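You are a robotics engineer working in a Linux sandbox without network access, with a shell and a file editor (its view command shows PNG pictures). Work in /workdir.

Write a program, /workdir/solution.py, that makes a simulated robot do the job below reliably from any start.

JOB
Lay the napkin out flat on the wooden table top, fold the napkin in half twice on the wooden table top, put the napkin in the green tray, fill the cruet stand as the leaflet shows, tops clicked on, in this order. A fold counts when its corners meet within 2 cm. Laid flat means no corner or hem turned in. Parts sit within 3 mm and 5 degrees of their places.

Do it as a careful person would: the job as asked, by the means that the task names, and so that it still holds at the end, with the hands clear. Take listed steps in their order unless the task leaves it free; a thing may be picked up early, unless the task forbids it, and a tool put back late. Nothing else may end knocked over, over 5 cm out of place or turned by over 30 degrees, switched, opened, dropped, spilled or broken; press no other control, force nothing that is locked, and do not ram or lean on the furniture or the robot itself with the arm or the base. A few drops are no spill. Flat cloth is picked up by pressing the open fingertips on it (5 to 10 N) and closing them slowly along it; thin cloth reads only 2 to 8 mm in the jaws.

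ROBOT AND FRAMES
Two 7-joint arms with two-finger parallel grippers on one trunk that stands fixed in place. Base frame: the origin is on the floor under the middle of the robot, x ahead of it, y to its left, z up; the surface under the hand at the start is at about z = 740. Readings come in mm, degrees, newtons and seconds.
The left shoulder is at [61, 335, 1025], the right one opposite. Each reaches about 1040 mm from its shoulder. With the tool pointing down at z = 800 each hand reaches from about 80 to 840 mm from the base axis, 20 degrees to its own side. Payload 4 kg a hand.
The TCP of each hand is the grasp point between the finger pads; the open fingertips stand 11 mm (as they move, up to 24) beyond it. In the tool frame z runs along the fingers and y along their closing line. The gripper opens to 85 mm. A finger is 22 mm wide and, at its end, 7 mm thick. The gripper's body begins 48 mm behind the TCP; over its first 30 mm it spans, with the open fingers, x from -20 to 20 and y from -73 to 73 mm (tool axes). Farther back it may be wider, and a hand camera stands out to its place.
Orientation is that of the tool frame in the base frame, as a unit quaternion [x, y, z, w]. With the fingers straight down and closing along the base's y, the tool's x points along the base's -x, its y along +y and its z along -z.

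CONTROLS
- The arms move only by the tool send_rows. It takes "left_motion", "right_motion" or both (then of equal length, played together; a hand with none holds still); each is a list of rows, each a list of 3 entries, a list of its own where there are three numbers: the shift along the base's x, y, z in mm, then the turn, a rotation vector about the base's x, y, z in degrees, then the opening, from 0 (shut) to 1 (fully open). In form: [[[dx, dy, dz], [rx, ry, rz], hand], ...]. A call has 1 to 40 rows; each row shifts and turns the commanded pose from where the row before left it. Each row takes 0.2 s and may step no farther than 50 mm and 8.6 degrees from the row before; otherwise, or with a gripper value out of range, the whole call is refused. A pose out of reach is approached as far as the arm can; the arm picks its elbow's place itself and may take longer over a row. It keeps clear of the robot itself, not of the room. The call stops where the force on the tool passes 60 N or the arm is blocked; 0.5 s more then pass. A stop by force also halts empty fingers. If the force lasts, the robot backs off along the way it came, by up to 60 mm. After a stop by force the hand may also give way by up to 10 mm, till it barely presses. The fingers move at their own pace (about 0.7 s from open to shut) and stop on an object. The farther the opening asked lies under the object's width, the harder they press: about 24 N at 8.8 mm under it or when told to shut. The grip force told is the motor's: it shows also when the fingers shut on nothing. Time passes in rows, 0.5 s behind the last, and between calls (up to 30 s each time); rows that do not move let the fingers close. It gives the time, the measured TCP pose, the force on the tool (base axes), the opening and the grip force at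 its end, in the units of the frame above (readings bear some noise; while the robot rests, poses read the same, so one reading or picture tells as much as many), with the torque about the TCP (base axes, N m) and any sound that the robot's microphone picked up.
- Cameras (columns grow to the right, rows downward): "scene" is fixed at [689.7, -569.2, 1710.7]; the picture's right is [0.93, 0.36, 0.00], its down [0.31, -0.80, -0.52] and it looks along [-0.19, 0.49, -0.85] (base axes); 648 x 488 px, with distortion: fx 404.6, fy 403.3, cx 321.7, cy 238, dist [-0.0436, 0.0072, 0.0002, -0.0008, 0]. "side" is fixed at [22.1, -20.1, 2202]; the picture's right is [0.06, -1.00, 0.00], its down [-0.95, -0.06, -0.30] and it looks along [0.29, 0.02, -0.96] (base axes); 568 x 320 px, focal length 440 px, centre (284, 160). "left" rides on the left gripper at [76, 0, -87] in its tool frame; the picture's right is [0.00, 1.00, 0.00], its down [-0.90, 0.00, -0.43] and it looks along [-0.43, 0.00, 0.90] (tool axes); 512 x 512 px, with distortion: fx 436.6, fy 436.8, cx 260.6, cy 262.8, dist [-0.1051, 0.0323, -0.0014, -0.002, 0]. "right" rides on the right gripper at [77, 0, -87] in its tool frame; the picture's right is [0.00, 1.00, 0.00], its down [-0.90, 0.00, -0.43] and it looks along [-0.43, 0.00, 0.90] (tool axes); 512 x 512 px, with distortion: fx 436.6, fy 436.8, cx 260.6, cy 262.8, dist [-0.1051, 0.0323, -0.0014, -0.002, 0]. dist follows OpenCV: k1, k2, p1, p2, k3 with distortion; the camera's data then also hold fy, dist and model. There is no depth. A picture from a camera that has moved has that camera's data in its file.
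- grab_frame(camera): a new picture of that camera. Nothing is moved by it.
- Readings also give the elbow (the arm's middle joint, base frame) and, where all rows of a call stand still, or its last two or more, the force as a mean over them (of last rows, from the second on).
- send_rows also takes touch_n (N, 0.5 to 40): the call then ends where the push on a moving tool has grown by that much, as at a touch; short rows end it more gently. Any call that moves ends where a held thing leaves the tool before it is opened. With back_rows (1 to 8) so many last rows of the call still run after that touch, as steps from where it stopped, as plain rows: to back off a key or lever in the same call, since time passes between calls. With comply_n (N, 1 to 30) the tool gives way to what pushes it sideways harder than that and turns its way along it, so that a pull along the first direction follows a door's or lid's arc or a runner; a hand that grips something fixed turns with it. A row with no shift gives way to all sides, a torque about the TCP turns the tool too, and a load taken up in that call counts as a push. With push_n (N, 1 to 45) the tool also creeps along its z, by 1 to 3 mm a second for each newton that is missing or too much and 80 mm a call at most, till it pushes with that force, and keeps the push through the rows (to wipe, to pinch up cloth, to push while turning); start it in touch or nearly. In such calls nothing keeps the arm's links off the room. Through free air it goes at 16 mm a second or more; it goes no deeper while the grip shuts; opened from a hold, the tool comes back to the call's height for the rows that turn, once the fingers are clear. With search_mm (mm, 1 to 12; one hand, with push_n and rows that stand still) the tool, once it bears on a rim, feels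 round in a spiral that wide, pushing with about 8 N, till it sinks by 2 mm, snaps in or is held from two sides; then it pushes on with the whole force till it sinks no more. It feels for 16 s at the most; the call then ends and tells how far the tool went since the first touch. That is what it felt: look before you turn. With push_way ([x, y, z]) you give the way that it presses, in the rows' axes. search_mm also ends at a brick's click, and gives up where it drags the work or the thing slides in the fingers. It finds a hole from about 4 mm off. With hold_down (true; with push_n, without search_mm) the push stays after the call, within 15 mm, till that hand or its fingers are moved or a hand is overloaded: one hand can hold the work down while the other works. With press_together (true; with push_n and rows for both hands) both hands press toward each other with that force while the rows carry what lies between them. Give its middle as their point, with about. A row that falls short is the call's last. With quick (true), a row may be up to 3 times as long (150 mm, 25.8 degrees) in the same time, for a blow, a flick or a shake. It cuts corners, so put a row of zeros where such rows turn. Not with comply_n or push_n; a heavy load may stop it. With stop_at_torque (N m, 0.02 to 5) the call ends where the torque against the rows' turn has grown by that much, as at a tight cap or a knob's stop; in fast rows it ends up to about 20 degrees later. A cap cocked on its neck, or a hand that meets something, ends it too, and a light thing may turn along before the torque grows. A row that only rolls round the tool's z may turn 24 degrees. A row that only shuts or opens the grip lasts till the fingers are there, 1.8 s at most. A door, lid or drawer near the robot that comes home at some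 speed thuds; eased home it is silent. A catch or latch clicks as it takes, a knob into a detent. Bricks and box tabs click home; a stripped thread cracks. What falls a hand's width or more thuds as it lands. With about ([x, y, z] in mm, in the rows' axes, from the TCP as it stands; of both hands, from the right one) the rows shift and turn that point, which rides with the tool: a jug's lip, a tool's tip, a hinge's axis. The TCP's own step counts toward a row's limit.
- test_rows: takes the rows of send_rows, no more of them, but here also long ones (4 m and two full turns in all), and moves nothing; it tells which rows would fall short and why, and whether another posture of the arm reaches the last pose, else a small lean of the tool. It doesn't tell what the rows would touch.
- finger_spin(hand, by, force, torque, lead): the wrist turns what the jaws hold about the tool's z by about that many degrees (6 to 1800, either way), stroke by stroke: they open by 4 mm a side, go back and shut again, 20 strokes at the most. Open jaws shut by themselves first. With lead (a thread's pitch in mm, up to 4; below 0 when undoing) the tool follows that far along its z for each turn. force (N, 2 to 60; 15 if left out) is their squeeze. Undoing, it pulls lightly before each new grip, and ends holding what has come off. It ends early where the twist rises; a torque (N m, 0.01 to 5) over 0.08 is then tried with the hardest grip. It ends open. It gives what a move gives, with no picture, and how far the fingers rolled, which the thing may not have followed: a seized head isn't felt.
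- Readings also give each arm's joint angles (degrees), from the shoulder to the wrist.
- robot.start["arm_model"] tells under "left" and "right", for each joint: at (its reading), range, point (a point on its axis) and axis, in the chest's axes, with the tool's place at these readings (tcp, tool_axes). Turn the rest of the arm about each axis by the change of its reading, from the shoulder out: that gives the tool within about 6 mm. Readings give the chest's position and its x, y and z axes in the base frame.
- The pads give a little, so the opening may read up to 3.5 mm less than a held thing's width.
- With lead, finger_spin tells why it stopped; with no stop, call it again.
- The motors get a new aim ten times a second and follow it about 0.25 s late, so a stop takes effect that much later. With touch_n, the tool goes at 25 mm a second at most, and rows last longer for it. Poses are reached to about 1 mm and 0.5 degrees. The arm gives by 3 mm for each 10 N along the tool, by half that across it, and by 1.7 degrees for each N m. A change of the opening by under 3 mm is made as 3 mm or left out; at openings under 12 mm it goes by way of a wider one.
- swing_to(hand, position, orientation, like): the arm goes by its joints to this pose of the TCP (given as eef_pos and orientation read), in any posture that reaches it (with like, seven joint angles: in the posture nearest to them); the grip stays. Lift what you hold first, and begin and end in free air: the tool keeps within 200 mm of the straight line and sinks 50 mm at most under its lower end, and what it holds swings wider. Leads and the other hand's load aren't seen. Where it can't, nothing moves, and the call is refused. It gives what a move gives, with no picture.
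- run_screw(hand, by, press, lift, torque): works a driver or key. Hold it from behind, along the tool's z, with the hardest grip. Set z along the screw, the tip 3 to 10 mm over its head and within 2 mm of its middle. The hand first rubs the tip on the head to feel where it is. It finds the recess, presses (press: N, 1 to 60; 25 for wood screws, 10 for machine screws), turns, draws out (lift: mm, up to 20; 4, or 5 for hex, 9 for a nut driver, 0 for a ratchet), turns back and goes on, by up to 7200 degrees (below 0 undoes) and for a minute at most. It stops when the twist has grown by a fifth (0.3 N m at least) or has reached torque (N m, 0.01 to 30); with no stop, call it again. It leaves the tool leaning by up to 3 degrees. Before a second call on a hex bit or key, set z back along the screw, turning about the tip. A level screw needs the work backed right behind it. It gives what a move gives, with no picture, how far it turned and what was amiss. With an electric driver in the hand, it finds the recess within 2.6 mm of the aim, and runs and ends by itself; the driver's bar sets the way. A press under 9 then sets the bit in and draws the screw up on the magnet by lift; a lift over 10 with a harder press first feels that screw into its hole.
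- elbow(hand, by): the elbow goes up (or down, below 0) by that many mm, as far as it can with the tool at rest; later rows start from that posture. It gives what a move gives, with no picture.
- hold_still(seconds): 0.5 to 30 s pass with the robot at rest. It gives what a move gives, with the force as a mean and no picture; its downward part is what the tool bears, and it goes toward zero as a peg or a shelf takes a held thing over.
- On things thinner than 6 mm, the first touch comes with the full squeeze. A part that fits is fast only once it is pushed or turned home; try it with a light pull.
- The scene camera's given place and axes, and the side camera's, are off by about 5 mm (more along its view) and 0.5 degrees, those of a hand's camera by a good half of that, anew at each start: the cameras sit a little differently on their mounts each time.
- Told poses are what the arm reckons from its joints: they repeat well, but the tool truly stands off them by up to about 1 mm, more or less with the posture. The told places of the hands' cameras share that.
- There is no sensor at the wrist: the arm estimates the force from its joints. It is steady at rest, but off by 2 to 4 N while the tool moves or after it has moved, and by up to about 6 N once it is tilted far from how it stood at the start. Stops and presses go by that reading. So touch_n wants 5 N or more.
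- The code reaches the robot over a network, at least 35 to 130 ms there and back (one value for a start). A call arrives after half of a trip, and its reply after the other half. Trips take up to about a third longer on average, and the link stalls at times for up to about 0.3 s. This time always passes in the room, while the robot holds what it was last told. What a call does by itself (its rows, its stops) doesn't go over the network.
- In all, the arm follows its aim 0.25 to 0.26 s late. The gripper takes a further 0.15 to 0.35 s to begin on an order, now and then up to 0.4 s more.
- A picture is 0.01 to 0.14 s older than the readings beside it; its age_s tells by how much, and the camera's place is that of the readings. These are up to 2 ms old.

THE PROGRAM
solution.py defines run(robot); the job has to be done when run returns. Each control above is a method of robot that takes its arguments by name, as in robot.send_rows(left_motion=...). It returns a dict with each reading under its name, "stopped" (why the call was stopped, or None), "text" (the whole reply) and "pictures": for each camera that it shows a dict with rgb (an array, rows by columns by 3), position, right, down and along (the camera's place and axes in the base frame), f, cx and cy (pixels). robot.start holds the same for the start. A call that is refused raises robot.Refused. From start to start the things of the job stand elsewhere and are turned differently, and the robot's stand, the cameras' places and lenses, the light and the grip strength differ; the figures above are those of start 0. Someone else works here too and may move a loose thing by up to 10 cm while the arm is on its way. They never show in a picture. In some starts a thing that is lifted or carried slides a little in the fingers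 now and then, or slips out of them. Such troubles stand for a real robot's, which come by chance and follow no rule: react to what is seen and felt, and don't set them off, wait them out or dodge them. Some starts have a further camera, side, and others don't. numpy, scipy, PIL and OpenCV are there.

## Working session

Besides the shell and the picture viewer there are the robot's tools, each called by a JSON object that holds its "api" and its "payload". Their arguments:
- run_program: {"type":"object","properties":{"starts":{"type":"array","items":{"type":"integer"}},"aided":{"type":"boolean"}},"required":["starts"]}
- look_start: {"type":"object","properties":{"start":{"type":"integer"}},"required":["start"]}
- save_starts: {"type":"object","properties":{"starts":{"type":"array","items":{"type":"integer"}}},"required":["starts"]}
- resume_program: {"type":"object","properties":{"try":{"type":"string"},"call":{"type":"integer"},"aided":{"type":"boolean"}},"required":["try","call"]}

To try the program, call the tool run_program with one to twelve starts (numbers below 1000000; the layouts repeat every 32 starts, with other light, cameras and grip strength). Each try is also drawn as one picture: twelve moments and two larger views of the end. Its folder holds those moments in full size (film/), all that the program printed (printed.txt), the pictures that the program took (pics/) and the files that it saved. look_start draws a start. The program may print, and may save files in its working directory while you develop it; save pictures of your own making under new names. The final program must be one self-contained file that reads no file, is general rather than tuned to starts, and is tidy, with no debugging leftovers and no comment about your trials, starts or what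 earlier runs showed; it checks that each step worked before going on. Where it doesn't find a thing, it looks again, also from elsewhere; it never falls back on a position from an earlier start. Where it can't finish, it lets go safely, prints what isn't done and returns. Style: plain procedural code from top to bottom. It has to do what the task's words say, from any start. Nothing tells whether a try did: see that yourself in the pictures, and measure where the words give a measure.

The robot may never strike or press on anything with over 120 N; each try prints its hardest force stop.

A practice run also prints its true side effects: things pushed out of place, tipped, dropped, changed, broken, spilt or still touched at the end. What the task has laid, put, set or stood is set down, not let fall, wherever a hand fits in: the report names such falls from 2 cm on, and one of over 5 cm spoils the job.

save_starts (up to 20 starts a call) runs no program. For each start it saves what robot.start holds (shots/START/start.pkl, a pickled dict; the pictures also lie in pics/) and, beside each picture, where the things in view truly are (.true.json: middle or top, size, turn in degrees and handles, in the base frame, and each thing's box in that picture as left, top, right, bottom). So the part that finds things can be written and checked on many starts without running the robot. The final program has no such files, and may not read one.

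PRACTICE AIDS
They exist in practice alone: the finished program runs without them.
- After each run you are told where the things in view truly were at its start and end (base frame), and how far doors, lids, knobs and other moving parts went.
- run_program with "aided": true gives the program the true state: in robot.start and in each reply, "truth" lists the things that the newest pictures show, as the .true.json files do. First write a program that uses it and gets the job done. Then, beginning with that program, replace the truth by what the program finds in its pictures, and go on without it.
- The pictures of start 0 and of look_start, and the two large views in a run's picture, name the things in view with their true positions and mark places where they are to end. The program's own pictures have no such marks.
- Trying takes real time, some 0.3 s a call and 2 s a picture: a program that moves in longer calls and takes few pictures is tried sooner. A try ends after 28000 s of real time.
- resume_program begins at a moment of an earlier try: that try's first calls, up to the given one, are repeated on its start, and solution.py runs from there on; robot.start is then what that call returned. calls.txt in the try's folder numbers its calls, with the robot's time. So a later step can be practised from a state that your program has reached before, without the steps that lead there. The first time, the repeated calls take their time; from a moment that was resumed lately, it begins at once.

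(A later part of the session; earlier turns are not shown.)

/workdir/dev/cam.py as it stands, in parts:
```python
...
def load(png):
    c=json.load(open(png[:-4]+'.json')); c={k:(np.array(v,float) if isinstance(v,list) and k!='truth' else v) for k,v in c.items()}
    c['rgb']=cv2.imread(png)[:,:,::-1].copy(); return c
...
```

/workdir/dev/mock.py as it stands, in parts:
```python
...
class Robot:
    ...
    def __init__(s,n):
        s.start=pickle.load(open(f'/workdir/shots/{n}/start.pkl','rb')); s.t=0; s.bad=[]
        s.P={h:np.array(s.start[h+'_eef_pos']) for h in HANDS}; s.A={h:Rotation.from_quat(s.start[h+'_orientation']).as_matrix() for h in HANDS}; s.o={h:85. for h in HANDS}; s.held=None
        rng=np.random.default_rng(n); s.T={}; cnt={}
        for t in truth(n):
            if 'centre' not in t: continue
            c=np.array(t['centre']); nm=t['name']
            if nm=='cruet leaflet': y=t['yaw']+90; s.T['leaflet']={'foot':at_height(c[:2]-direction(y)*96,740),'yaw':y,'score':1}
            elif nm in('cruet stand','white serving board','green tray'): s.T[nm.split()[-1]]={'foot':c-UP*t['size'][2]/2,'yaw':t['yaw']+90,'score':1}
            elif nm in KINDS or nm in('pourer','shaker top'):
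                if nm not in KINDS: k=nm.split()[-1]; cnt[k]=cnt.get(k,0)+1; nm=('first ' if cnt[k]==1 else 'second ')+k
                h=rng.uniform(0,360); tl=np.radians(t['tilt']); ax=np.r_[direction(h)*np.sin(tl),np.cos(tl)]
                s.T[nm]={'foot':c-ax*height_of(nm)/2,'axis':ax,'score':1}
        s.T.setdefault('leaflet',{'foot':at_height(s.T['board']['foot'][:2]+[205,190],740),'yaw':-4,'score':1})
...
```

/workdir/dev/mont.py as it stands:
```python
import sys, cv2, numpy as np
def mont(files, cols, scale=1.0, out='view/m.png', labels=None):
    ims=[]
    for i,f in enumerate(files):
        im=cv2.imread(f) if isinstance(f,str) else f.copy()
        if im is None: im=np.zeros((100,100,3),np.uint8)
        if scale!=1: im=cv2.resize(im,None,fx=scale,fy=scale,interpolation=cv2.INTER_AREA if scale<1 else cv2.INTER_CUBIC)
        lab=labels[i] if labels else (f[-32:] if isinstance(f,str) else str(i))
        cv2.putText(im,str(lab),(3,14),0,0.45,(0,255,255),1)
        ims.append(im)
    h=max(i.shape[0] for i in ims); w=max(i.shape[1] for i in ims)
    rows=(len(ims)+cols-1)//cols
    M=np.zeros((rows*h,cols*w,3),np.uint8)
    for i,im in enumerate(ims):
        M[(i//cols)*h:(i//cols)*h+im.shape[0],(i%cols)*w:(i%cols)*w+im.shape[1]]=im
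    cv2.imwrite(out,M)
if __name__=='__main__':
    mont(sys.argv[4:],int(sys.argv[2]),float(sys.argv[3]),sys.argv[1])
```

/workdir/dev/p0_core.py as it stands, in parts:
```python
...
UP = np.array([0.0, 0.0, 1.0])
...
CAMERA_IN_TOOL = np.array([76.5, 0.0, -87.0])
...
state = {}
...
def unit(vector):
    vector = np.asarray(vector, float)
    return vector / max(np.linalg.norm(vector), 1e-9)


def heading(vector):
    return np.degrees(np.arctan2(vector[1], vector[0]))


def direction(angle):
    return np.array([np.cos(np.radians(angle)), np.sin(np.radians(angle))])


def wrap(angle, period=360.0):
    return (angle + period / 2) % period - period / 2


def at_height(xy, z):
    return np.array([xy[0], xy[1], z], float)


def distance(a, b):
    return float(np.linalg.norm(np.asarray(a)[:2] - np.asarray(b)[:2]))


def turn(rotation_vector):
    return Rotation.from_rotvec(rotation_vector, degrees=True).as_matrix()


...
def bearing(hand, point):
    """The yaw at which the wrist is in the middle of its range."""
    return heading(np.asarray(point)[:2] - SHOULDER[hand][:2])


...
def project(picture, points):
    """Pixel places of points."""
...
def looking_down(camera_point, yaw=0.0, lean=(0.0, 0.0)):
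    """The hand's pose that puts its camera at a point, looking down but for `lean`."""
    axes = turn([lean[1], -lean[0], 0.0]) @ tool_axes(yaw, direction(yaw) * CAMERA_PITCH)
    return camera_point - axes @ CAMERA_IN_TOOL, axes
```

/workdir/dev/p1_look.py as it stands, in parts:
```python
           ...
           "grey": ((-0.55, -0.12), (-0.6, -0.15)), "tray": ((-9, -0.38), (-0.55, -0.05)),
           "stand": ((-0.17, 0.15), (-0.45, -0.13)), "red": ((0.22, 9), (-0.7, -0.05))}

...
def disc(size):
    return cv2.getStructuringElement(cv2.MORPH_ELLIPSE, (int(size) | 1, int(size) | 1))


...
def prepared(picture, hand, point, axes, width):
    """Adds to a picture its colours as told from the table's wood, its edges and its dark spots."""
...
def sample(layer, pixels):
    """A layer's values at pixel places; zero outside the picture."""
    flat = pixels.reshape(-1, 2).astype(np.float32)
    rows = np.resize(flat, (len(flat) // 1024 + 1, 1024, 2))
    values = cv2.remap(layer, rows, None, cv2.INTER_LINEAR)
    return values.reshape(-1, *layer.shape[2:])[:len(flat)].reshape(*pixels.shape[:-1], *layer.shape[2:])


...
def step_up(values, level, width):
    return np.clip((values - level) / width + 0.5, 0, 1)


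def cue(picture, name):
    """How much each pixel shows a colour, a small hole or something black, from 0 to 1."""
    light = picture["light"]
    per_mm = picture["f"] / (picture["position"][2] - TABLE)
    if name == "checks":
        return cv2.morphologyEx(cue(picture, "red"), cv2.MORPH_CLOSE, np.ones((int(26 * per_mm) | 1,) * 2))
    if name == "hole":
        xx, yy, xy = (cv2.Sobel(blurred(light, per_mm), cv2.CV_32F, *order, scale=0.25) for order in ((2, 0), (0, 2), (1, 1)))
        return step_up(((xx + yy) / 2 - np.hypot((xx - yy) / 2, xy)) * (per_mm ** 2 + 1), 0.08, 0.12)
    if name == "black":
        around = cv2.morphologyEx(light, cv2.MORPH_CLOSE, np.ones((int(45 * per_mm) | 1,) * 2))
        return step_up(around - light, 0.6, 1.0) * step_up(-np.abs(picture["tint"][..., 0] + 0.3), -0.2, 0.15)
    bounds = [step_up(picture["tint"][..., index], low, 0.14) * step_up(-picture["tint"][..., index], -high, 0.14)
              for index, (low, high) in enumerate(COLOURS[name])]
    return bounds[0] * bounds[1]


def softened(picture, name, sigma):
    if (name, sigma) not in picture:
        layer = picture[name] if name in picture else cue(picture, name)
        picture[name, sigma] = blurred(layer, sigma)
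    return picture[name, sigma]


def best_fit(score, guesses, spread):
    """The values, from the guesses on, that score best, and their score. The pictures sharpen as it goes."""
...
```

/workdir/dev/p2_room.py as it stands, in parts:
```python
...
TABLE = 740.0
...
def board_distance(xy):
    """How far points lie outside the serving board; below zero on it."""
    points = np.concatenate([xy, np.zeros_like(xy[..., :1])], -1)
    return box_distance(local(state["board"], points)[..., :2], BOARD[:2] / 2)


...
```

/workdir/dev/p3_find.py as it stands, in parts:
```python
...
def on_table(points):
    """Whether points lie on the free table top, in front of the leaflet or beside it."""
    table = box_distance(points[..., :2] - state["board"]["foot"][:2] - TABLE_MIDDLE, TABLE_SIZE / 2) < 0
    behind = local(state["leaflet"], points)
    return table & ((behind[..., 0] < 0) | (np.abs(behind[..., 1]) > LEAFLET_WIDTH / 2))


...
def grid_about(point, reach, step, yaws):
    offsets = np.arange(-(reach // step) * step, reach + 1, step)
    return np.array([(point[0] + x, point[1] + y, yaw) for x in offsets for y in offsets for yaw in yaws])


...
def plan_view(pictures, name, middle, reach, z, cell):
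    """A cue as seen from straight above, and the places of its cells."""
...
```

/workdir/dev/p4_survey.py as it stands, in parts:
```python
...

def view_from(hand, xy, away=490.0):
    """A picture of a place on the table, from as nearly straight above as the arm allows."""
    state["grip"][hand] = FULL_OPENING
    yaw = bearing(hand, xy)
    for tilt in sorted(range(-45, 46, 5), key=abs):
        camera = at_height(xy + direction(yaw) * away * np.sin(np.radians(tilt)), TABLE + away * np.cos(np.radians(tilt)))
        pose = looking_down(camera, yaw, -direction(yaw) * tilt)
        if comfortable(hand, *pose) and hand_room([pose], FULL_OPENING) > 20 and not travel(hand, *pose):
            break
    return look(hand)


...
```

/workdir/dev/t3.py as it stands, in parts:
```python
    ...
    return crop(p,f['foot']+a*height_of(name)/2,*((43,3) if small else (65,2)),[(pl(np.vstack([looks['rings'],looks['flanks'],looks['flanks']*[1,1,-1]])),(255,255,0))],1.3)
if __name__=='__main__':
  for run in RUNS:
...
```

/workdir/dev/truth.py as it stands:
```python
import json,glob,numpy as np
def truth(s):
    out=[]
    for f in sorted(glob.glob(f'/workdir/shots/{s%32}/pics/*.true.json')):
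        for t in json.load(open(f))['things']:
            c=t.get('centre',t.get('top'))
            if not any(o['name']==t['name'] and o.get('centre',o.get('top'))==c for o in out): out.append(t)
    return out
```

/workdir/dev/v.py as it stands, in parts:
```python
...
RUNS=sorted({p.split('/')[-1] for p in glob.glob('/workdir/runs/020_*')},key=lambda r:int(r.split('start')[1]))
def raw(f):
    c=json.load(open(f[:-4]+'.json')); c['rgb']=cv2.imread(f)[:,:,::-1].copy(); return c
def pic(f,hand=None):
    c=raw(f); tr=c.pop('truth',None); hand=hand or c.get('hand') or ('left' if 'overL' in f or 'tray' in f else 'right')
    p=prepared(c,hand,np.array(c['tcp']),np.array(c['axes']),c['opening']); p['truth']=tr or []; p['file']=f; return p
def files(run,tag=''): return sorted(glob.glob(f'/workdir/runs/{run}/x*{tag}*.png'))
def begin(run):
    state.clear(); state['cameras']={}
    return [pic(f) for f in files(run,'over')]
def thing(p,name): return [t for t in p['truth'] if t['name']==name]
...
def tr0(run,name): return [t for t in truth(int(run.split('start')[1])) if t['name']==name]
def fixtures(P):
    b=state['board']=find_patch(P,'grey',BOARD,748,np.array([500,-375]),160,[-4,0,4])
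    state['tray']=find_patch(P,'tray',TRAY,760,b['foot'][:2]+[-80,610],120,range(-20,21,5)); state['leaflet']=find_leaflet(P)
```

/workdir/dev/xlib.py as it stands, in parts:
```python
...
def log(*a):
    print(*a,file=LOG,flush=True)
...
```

View /workdir/view/m.png

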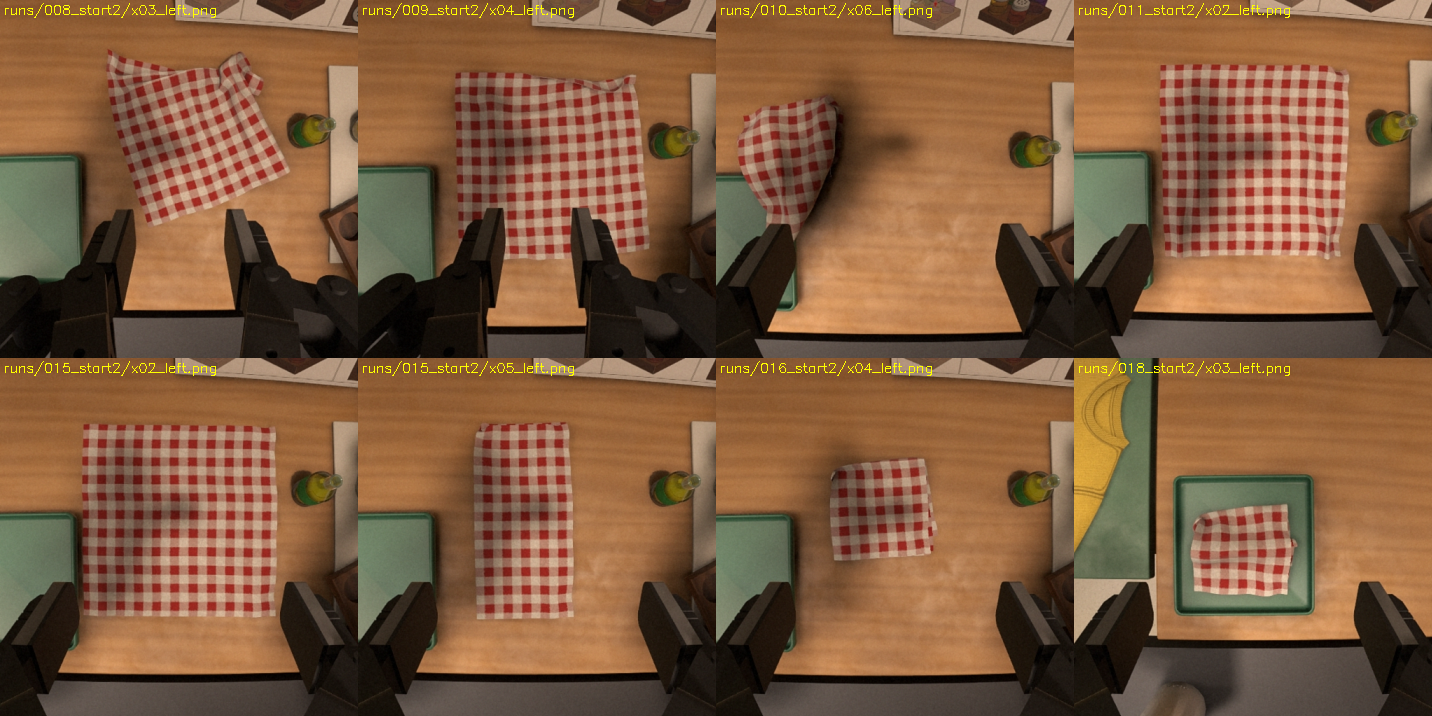

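```bash
cd /workdir
cat runs/015_start2/x02_left.json | cut -c1-900; echo; cat runs/020_start0/x06_napkin.json | python3 -c "
import json,sys; d=json.load(sys.stdin); print([t for t in d['truth'] if t['name']=='napkin'], d['position'])"; grep -h -i "corner" runs/01[5-9]_start2/printed.txt | cut -c1-250 | head -20
```

```text
{"position": [400.4, -57.8, 1230.2], "right": [0.0025, -1.0, 0.0032], "down": [-1.0, -0.0025, -0.0004], "along": [0.0004, -0.0032, -1.0], "f": 436.6, "cx": 260.6, "cy": 262.8, "fy": 436.8, "dist": [-0.1051, 0.0323, -0.0014, -0.002, 0.0], "model": "radial", "age_s": 0.13, "truth": [{"name": "napkin", "centre": [430.0, -55.0, 741.0], "corners": [[275.0, 103.0, 741.0], [273.0, -212.0, 742.0], [582.0, -210.0, 749.0], [586.0, 99.0, 751.0]], "top_z": 751.0, "own_corners": [[273.0, -212.0, 742.0], [582.0, -210.0, 749.0], [586.0, 99.0, 751.0], [275.0, 103.0, 741.0]], "lies_open": 0.98}, {"name": "wooden table top", "top": [585.0, -285.0, 740.0], "size": [1280.0, 800.0], "yaw": -90.0}, {"name": "napkin tray", "top": [332.0, 219.0, 745.0], "size": [210.0, 210.0], "yaw": -90.0}, {"name": "cruet stand", "centre": [308.0, -381.0, 761.0], "size": [132.0, 132.0, 26.0], "yaw": 27.0, "tilt": 0, "foot_top

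[{'name': 'napkin', 'centre': [419.0, 5.0, 757.0], 'corners': [[340.0, -84.0, 747.0], [488.0, -89.0, 750.0], [559.0, 19.0, 741.0], [372.0, 92.0, 750.0]], 'top_z': 798.0, 'own_corners': [[390.0, 35.0, 741.0], [473.0, 78.0, 761.0], [559.0, 19.0, 741.0], [340.0, -84.0, 747.0]], 'lies_open': 0.32}] [484.6, 6.0, 1149.2]
```

```bash
cd /workdir; cat > dev/t6.py <<'E'
exec(open('/workdir/dev/v.py').read())
c=raw('/workdir/runs/015_start2/x02_left.png'); c={k:np.array(v,float) if isinstance(v,list) and k!='truth' else v for k,v in c.items()}
o=np.arange(-175,175,0.4); P=np.stack(np.meshgrid(430-o,-55-o,[741.],indexing='ij'),-1)[:,:,0]
px=project(c,P).astype(np.float32); im=cv2.remap(c['rgb'][:,:,::-1].copy(),px,None,cv2.INTER_CUBIC)
cv2.imwrite('view/m.png',np.clip(im*1.4,0,255).astype(np.uint8))
L=np.log(im.astype(float)+6); red=L[...,2]-L[...,1]
for name,prof in(('x (far->near)',red[:,200:680].mean(1)),('y (left->right)',red[200:680].mean(0))):
    m=prof[100:-100].mean(); cr=[round(o[i],1) for i in range(1,len(o)) if (prof[i-1]-m)*(prof[i]-m)<0]; print(name,cr)
E
python3 dev/t6.py
```

```text
x (far->near) [np.float64(-160.6), np.float64(-151.0), np.float64(-136.2), np.float64(-122.2), np.float64(-107.0), np.float64(-93.0), np.float64(-77.8), np.float64(-63.4), np.float64(-49.0), np.float64(-36.6), np.float64(-20.6), np.float64(-7.0), np.float64(8.6), np.float64(22.2), np.float64(37.8), np.float64(51.8), np.float64(67.4), np.float64(81.4), np.float64(96.6), np.float64(110.2), np.float64(125.8), np.float64(139.4)]
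y (left->right) [np.float64(-158.2), np.float64(-147.8), np.float64(-132.6), np.float64(-118.2), np.float64(-103.8), np.float64(-89.8), np.float64(-74.2), np.float64(-59.8), np.float64(-44.6), np.float64(-31.0), np.float64(-15.4), np.float64(-1.4), np.float64(14.2), np.float64(28.2), np.float64(43.8), np.float64(57.8), np.float64(73.4), np.float64(87.8), np.float64(103.0), np.float64(117.0), np.float64(132.6), np.float64(146.6)]
```

View /workdir/view/m.png

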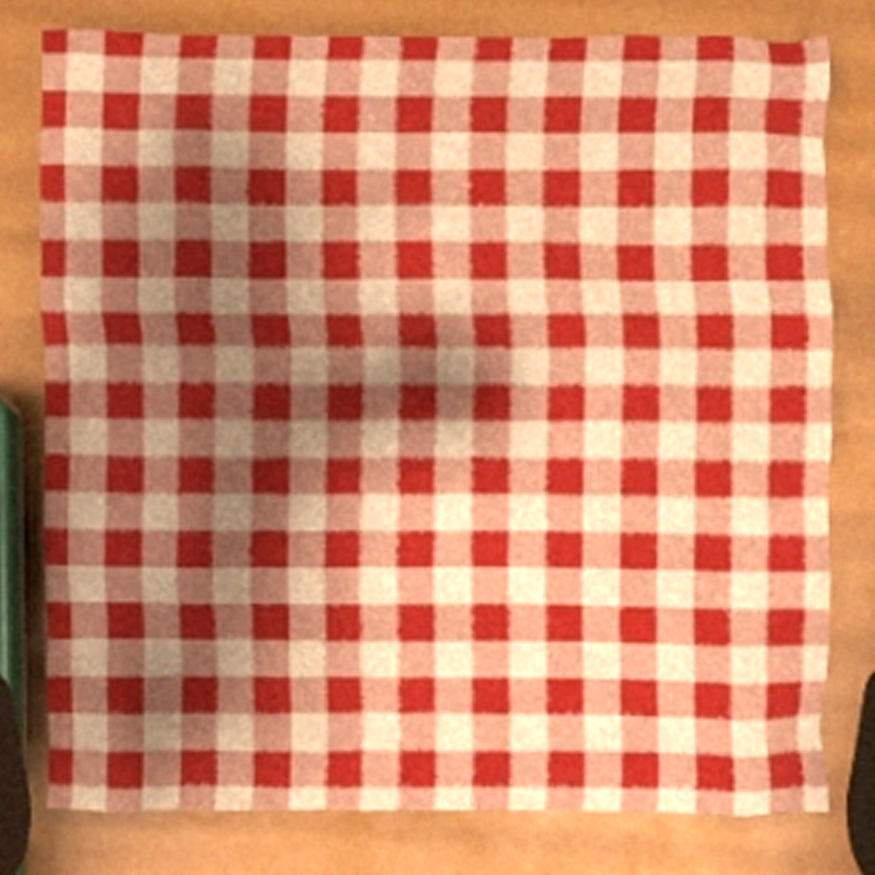

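```bash
cd /workdir; python3 - <<'E'
def sub(p,a,b,n=1):
    s=open(p).read(); assert a in s,(p,a[:60]); open(p,'w').write(s.replace(a,b) if n==0 else s.replace(a,b,n))
p='dev/p1_look.py'
sub(p,'''"stand": ((-0.17, 0.15), (-0.45, -0.13)), "red": ((0.22, 9), (-0.7, -0.05))}''','''"stand": ((-0.17, 0.15), (-0.45, -0.13)), "red": ((0.22, 9), (-0.7, -0.05)), "cloth": ((-0.42, 9), (-0.8, -0.13))}''')
sub(p,'''    if name == "hole":''','''    if name == "redness":
        return step_up(picture["tint"][..., 0], 0.1, 0.8)
    if name == "hole":''')
p='dev/p4_survey.py'
sub(p,'''def view_from(hand, xy, away=490.0):''','''def view_from(hand, xy, away=490.0, yaw=None):''')
sub(p,'''    yaw = bearing(hand, xy)
    for tilt in sorted(range(-45, 46, 5), key=abs):
        camera = at_height(xy + direction(yaw) * away * np.sin(np.radians(tilt)), TABLE + away * np.cos(np.radians(tilt)))
        pose = looking_down(camera, yaw, -direction(yaw) * tilt)
''','''    outward = direction(bearing(hand, xy))
    for tilt in sorted(range(-45, 46, 5), key=abs):
        camera = at_height(xy + outward * away * np.sin(np.radians(tilt)), TABLE + away * np.cos(np.radians(tilt)))
        pose = looking_down(camera, heading(outward) if yaw is None else yaw, -outward * tilt)
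''')
E
cat > dev/p6_cloth.py <<'E'


# ---------------------------------------------------------------- seeing the napkin

# The napkin's side, its stripes and the narrower stripe along each hem.
NAPKIN, STRIPE, HEM_STRIPE = 312.0, 14.65, 9.5


def napkin_shape(pictures, middle, z=TABLE + 1):
    """The napkin as seen from straight above: its outline, anticlockwise, and its cells of one mm. None if not in view."""
    red, places = plan_view(pictures, "red", middle, 360, z, 1)
    free = on_table(places)
    red = (free & (red > 0.5)).astype(np.uint8)
    checks = cv2.morphologyEx(red, cv2.MORPH_CLOSE, disc(31))
    rim = cv2.dilate(red, disc(31)) & (plan_view(pictures, "cloth", middle, 360, z, 1)[0] > 0.5) & (board_distance(places[..., :2]) > 1)
    count, labels, sizes, _ = cv2.connectedComponentsWithStats(cv2.morphologyEx(checks | rim, cv2.MORPH_OPEN, disc(5)))
    if count < 2 or sizes[1:, cv2.CC_STAT_AREA].max() < 5000:
        return None
    mask = ndimage.binary_fill_holes(labels == 1 + np.argmax(sizes[1:, cv2.CC_STAT_AREA]))
    border = max(cv2.findContours(mask.astype(np.uint8), cv2.RETR_EXTERNAL, cv2.CHAIN_APPROX_NONE)[0], key=len)[:, 0]
    line = ndimage.gaussian_filter1d(places[border[:, 1], border[:, 0], :2], 1.5, axis=0, mode="wrap")
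    if cv2.contourArea(line.astype(np.float32), oriented=True) < 0:
        line = line[::-1]
    return {"outline": line, "cells": places[mask][:, :2], "depth": ndimage.distance_transform_edt(mask)[mask]}


def corner_match(picture, values, sigma):
    """How well corners (x, y, heading of the first hem) match, for each colouring of the stripes at their two hems."""
    steps = np.arange(2.0, 39.0, 3.0)
    patch = np.stack(np.meshgrid(steps, steps, indexing="ij"), -1).reshape(-1, 2)
    stripes = np.floor((patch - HEM_STRIPE) / STRIPE)
    patterns = np.array([np.array([0.0, 0.4, 1.0])[((stripes + 1 + reds) % 2).sum(1).astype(int)]
                         for reds in ((0, 0), (0, 1), (1, 0), (1, 1))])
    hems = [np.vstack([np.c_[steps, 0 * steps + side], np.c_[0 * steps + side, steps]]) for side in (2.0, -2.0)]
    frames = turn(np.outer(values[:, 2], -UP))[:, :2]
    redness, inside, outside = (
        sample(softened(picture, name, sigma / 2), project(picture, np.c_[values[:, :2], 0 * values[:, 0] + TABLE + 2][:, None] + points @ frames))
        for name, points in (("redness", patch), ("cloth", hems[0]), ("cloth", hems[1])))
    redness, patterns = (layer - layer.mean(1, keepdims=True) for layer in (redness, patterns))
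    likeness = redness @ patterns.T / np.outer(np.linalg.norm(redness, axis=1) + 0.1, np.linalg.norm(patterns, axis=1))
    return likeness * np.maximum((inside - outside).mean(1, keepdims=True), 0)


def true_corners(picture, shape):
    """The corners of the outline that have the stripes of the napkin's own corners, the surest first."""
    line = shape["outline"]
    ahead, behind = (np.roll(line, step, axis=0) - line for step in (-22, 22))
    angle = (heading(behind.T) - heading(ahead.T)) % 360
    corners = []
    for index in np.nonzero((angle == ndimage.minimum_filter1d(angle, 31, mode="wrap")) & (angle < 135))[0]:
        yaw = heading(ahead[index]) + angle[index] / 2 - 45
        guesses = grid_about(line[index], 6, 3, yaw + np.arange(-20, 21, 5))
        values, score = best_fit(lambda values, sigma: corner_match(picture, values, sigma).max(1), guesses, [1.5, 1.5, 3])
        second_is_red, first_is_red = divmod(int(corner_match(picture, values[None], 1.0).argmax()), 2)
        corners.append({"point": values[:2], "hems": direction(values[2] + np.array([0, 90])).T,
                        "red": (first_is_red, second_is_red), "score": score})
    return sorted(corners, key=lambda corner: -corner["score"])


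def as_rectangle(shape):
    """Corners, anticlockwise, where straight lines through the four sides of the outline meet, and the outline's worst stray."""
    line = shape["outline"]
    corners = cv2.boxPoints(cv2.minAreaRect(line.astype(np.float32))).astype(float)
    corners = corners[np.argsort(wrap(heading((corners - corners.mean(0)).T) + 180))]
    for _ in range(3):
        sides = []
        for first, second in zip(corners, np.roll(corners, -1, axis=0)):
            along = unit(second - first)
            share, off = (line - first) @ along / distance(first, second), (line - first) @ [-along[1], along[0]]
            near = line[(share > 0.08) & (share < 0.92) & (np.abs(off) < 40)]
            vx, vy, x, y = cv2.fitLine(np.vstack([near, first, second]).astype(np.float32), cv2.DIST_HUBER, 2, 0.01, 0.01)[:, 0]
            sides.append([vy, -vx, vy * x - vx * y])
        corners = np.array([np.linalg.lstsq(pair[:, :2], pair[:, 2], rcond=None)[0]
                            for pair in np.stack([np.roll(sides, 1, axis=0), sides], 1)])
    stray = max(abs(cv2.pointPolygonTest(corners.astype(np.float32), point.tolist(), True)) for point in line[::3])
    gaps = np.linalg.norm(line[:, None] - corners, axis=2).min(0)
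    return corners, max(stray, gaps.max() - 3)
E
cat > dev/t7.py <<'E'
exec(open('/workdir/dev/v.py').read())
def oldpic(f):
    c=raw(f); tr=c.pop('truth'); R=np.array([c['right'],c['down'],c['along']]).T; T=np.array([[0,1,0],[-0.903,0,-0.429],[-0.429,0,0.903]]).T
    A=R@T.T; p=prepared(c,'left',np.array(c['position'])-A@CAMERA_IN_TOOL,A,85.); p['truth']=tr; return p
def show(p,mid,name):
    t0=time.time(); s=napkin_shape([p],mid); n=thing(p,'napkin')[0]; C=np.array(n['own_corners']); K=true_corners(p,s); R,st=as_rectangle(s)
    o=np.arange(-190,190,1.0); mid=s['cells'].mean(0); P=np.stack(np.meshgrid(mid[0]-o,mid[1]-o,[741.],indexing='ij'),-1)[:,:,0]
    im=cv2.remap(p['rgb'][:,:,::-1].copy(),project(p,P).astype(np.float32),None,cv2.INTER_CUBIC); px=lambda q:(int(round(mid[1]-q[1]+190)),int(round(mid[0]-q[0]+190)))
    for q in s['outline'][::3]: cv2.circle(im,px(q),0,(255,255,0),-1)
    for k in K:
        if k['score']>0.3:
            for h,r in zip(k['hems'],k['red']): cv2.line(im,px(k['point']),px(k['point']+h*25),(0,0,255) if r else (255,255,255),1)
            cv2.putText(im,f"{k['score']*100:.0f}",px(k['point']),0,0.45,(0,255,0),1)
    for i,q in enumerate(C): cv2.putText(im,str(i),px(q),0,0.35,(255,0,0),1)
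    print(name,n['lies_open'],f"area {len(s['cells'])/NAPKIN**2:.2f} stray {st:.0f}",np.linalg.norm(R-np.roll(R,-1,0),axis=1).round(),'|',*(f"{k['score']:.2f}{k['red']}:{np.argmin(np.linalg.norm(C[:,:2]-k['point'],axis=1))}/{np.linalg.norm(C[:,:2]-k['point'],axis=1).min():.0f}".replace(', ','') for k in K[:5]),f'{time.time()-t0:.1f}s')
    return im
if __name__=='__main__':
  ims=[]
  for run in RUNS:
    P=begin(run); fixtures(P); p=pic(files(run,'napkin')[0],'right'); ims.append(show(p,np.array(thing(p,'napkin')[0]['centre'][:2]),run))
  state.clear(); state['cameras']={}; b=tr0('x_start2','white serving board')[0]['centre']; state['board']={'foot':at_height(b,740),'yaw':0}; state['leaflet']={'foot':np.array([660,-264,740.]),'yaw':-3}
  for f in ['015_start2/x02','008_start2/x03','009_start2/x04','011_start2/x02','015_start2/x05','016_start2/x04']:
    ims.append(show(oldpic(f'/workdir/runs/{f}_left.png'),np.array([430,-60.]),f))
  mont(ims,6,0.72,'view/m.png')
E
python3 dev/t7.py
```

```text
020_start0 0.32 area 0.36 stray 54 [234. 189. 184. 184.] | 0.65(01):1/4 0.58(11):2/3 0.41(10):3/3 0.38(00):1/64 0.16(11):3/83 0.3s
020_start1 0.3 area 0.30 stray 29 [202. 213. 108. 181.] | 0.69(00):3/12 0.68(10):2/14 0.34(10):1/3 0.24(00):1/57 0.19(10):0/73 0.3s
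020_start4 0.28 area 0.30 stray 29 [196. 215. 115. 167.] | 0.71(10):3/2 0.68(10):2/47 0.45(11):2/2 0.31(00):0/61 0.28(10):1/1 0.3s
020_start5 0.37 area 0.38 stray 26 [284. 207. 152. 174.] | 0.72(11):2/3 0.40(10):1/3 0.36(01):3/8 0.35(10):3/16 0.31(10):1/67 0.2s
020_start6 0.35 area 0.36 stray 28 [282. 201. 146. 147.] | 0.81(10):3/2 0.54(11):2/2 0.35(10):1/4 0.27(01):0/78 0.26(10):3/133 0.2s
020_start8 0.29 area 0.29 stray 35 [243. 183. 138. 142.] | 0.75(10):3/1 0.70(11):2/3 0.28(00):1/56 0.24(01):0/56 0.21(00):1/46 0.2s
020_start9 0.38 area 0.41 stray 35 [282. 237. 126. 181.] | 0.55(11):2/2 0.28(00):1/2 0.13(00):3/19 0.08(00):0/71 0.08(00):0/63 0.2s
020_start15 0.37 area 0.39 stray 31 [288. 227. 158. 146.] | 0.53(10):3/3 0.44(11):2/31 0.13(00):1/59 0.13(01):0/67 0.12(00):3/69 0.2s
020_start16 0.37 area 0.38 stray 32 [279. 189. 148. 191.] | 0.61(11):2/4 0.47(01):0/68 0.35(00):3/9 0.31(10):1/34 0.28(10):1/63 0.2s
020_start17 0.34 area 0.37 stray 25 [220. 223. 180. 138.] | 0.40(11):2/4 0.34(10):3/4 0.32(11):2/108 0.25(00):1/54 0.22(10):1/2 0.3s
020_start20 0.35 area 0.37 stray 53 [254. 211. 205. 145.] | 0.76(11):2/3 0.71(10):3/2 0.42(00):1/72 0.37(00):0/67 0.29(10):3/130 0.2s
020_start26 0.28 area 0.30 stray 69 [227. 188. 193. 137.] | 0.82(11):2/3 0.81(10):3/3 0.28(01):1/32 0.25(00):1/24 0.19(11):2/87 0.3s
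015_start2/x02 0.98 area 1.01 stray 5 [310. 315. 311. 315.] | 0.77(11):2/5 0.75(00):0/5 0.72(10):1/5 0.66(01):3/2 0.2s
008_start2/x03 0.62 area 0.63 stray 34 [303. 260. 188. 252.] | 0.84(00):0/50 0.77(01):1/3 0.38(01):3/34 0.30(01):2/7 0.26(01):3/86 0.2s
009_start2/x04 0.9 area 0.83 stray 72 [312. 308. 267. 298.] | 0.61(11):2/9 0.57(00):3/72 0.52(10):0/130 0.46(01):0/76 0.42(10):1/21 0.3s
011_start2/x02 0.92 area 0.96 stray 8 [312. 292. 306. 309.] | 0.72(11):2/10 0.44(10):1/13 0.34(01):3/4 0.31(10):0/4 0.2s
015_start2/x05 0.52 area 0.52 stray 9 [316. 160. 318. 155.] | 0.69(10):2/3 0.66(00):3/3 0.64(00):3/156 0.50(01):2/146 0.2s
016_start2/x04 0.25 area 0.26 stray 12 [154. 175. 160. 153.] | 0.64(00):3/155 0.47(00):1/209 0.46(00):1/131 0.45(00):0/2 0.2s
```

```bash
cd /workdir; wc -l dev/*.py; cat dev/build.sh
```

```text
    50 dev/base0.py
    13 dev/cam.py
     9 dev/data.py
    27 dev/layout.py
     9 dev/lg.py
    71 dev/mock.py
    18 dev/mont.py
    12 dev/moves.py
   257 dev/p0_core.py
   132 dev/p1_look.py
   154 dev/p2_room.py
   228 dev/p3_find.py
   166 dev/p4_survey.py
   338 dev/p5_parts.py
    77 dev/p6_cloth.py
    12 dev/t1.py
    12 dev/t2.py
    24 dev/t3.py
    12 dev/t4.py
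    10 dev/t5.py
     8 dev/t6.py
    24 dev/t7.py
     8 dev/truth.py
    27 dev/v.py
    22 dev/x1.py
    62 dev/x2.py
    96 dev/x3.py
    17 dev/x4.py
    36 dev/xcloth.py
    63 dev/xlib.py
  1994 total
#!/bin/bash
# build.sh [experiment]: assembles solution.py
cd /workdir
if [ -n "$1" ]; then cat dev/p[0-8]*.py dev/xlib.py dev/$1.py > solution.py; else cat dev/p[0-9]*.py > solution.py; fi
python3 -m py_compile solution.py && wc -l solution.py
```

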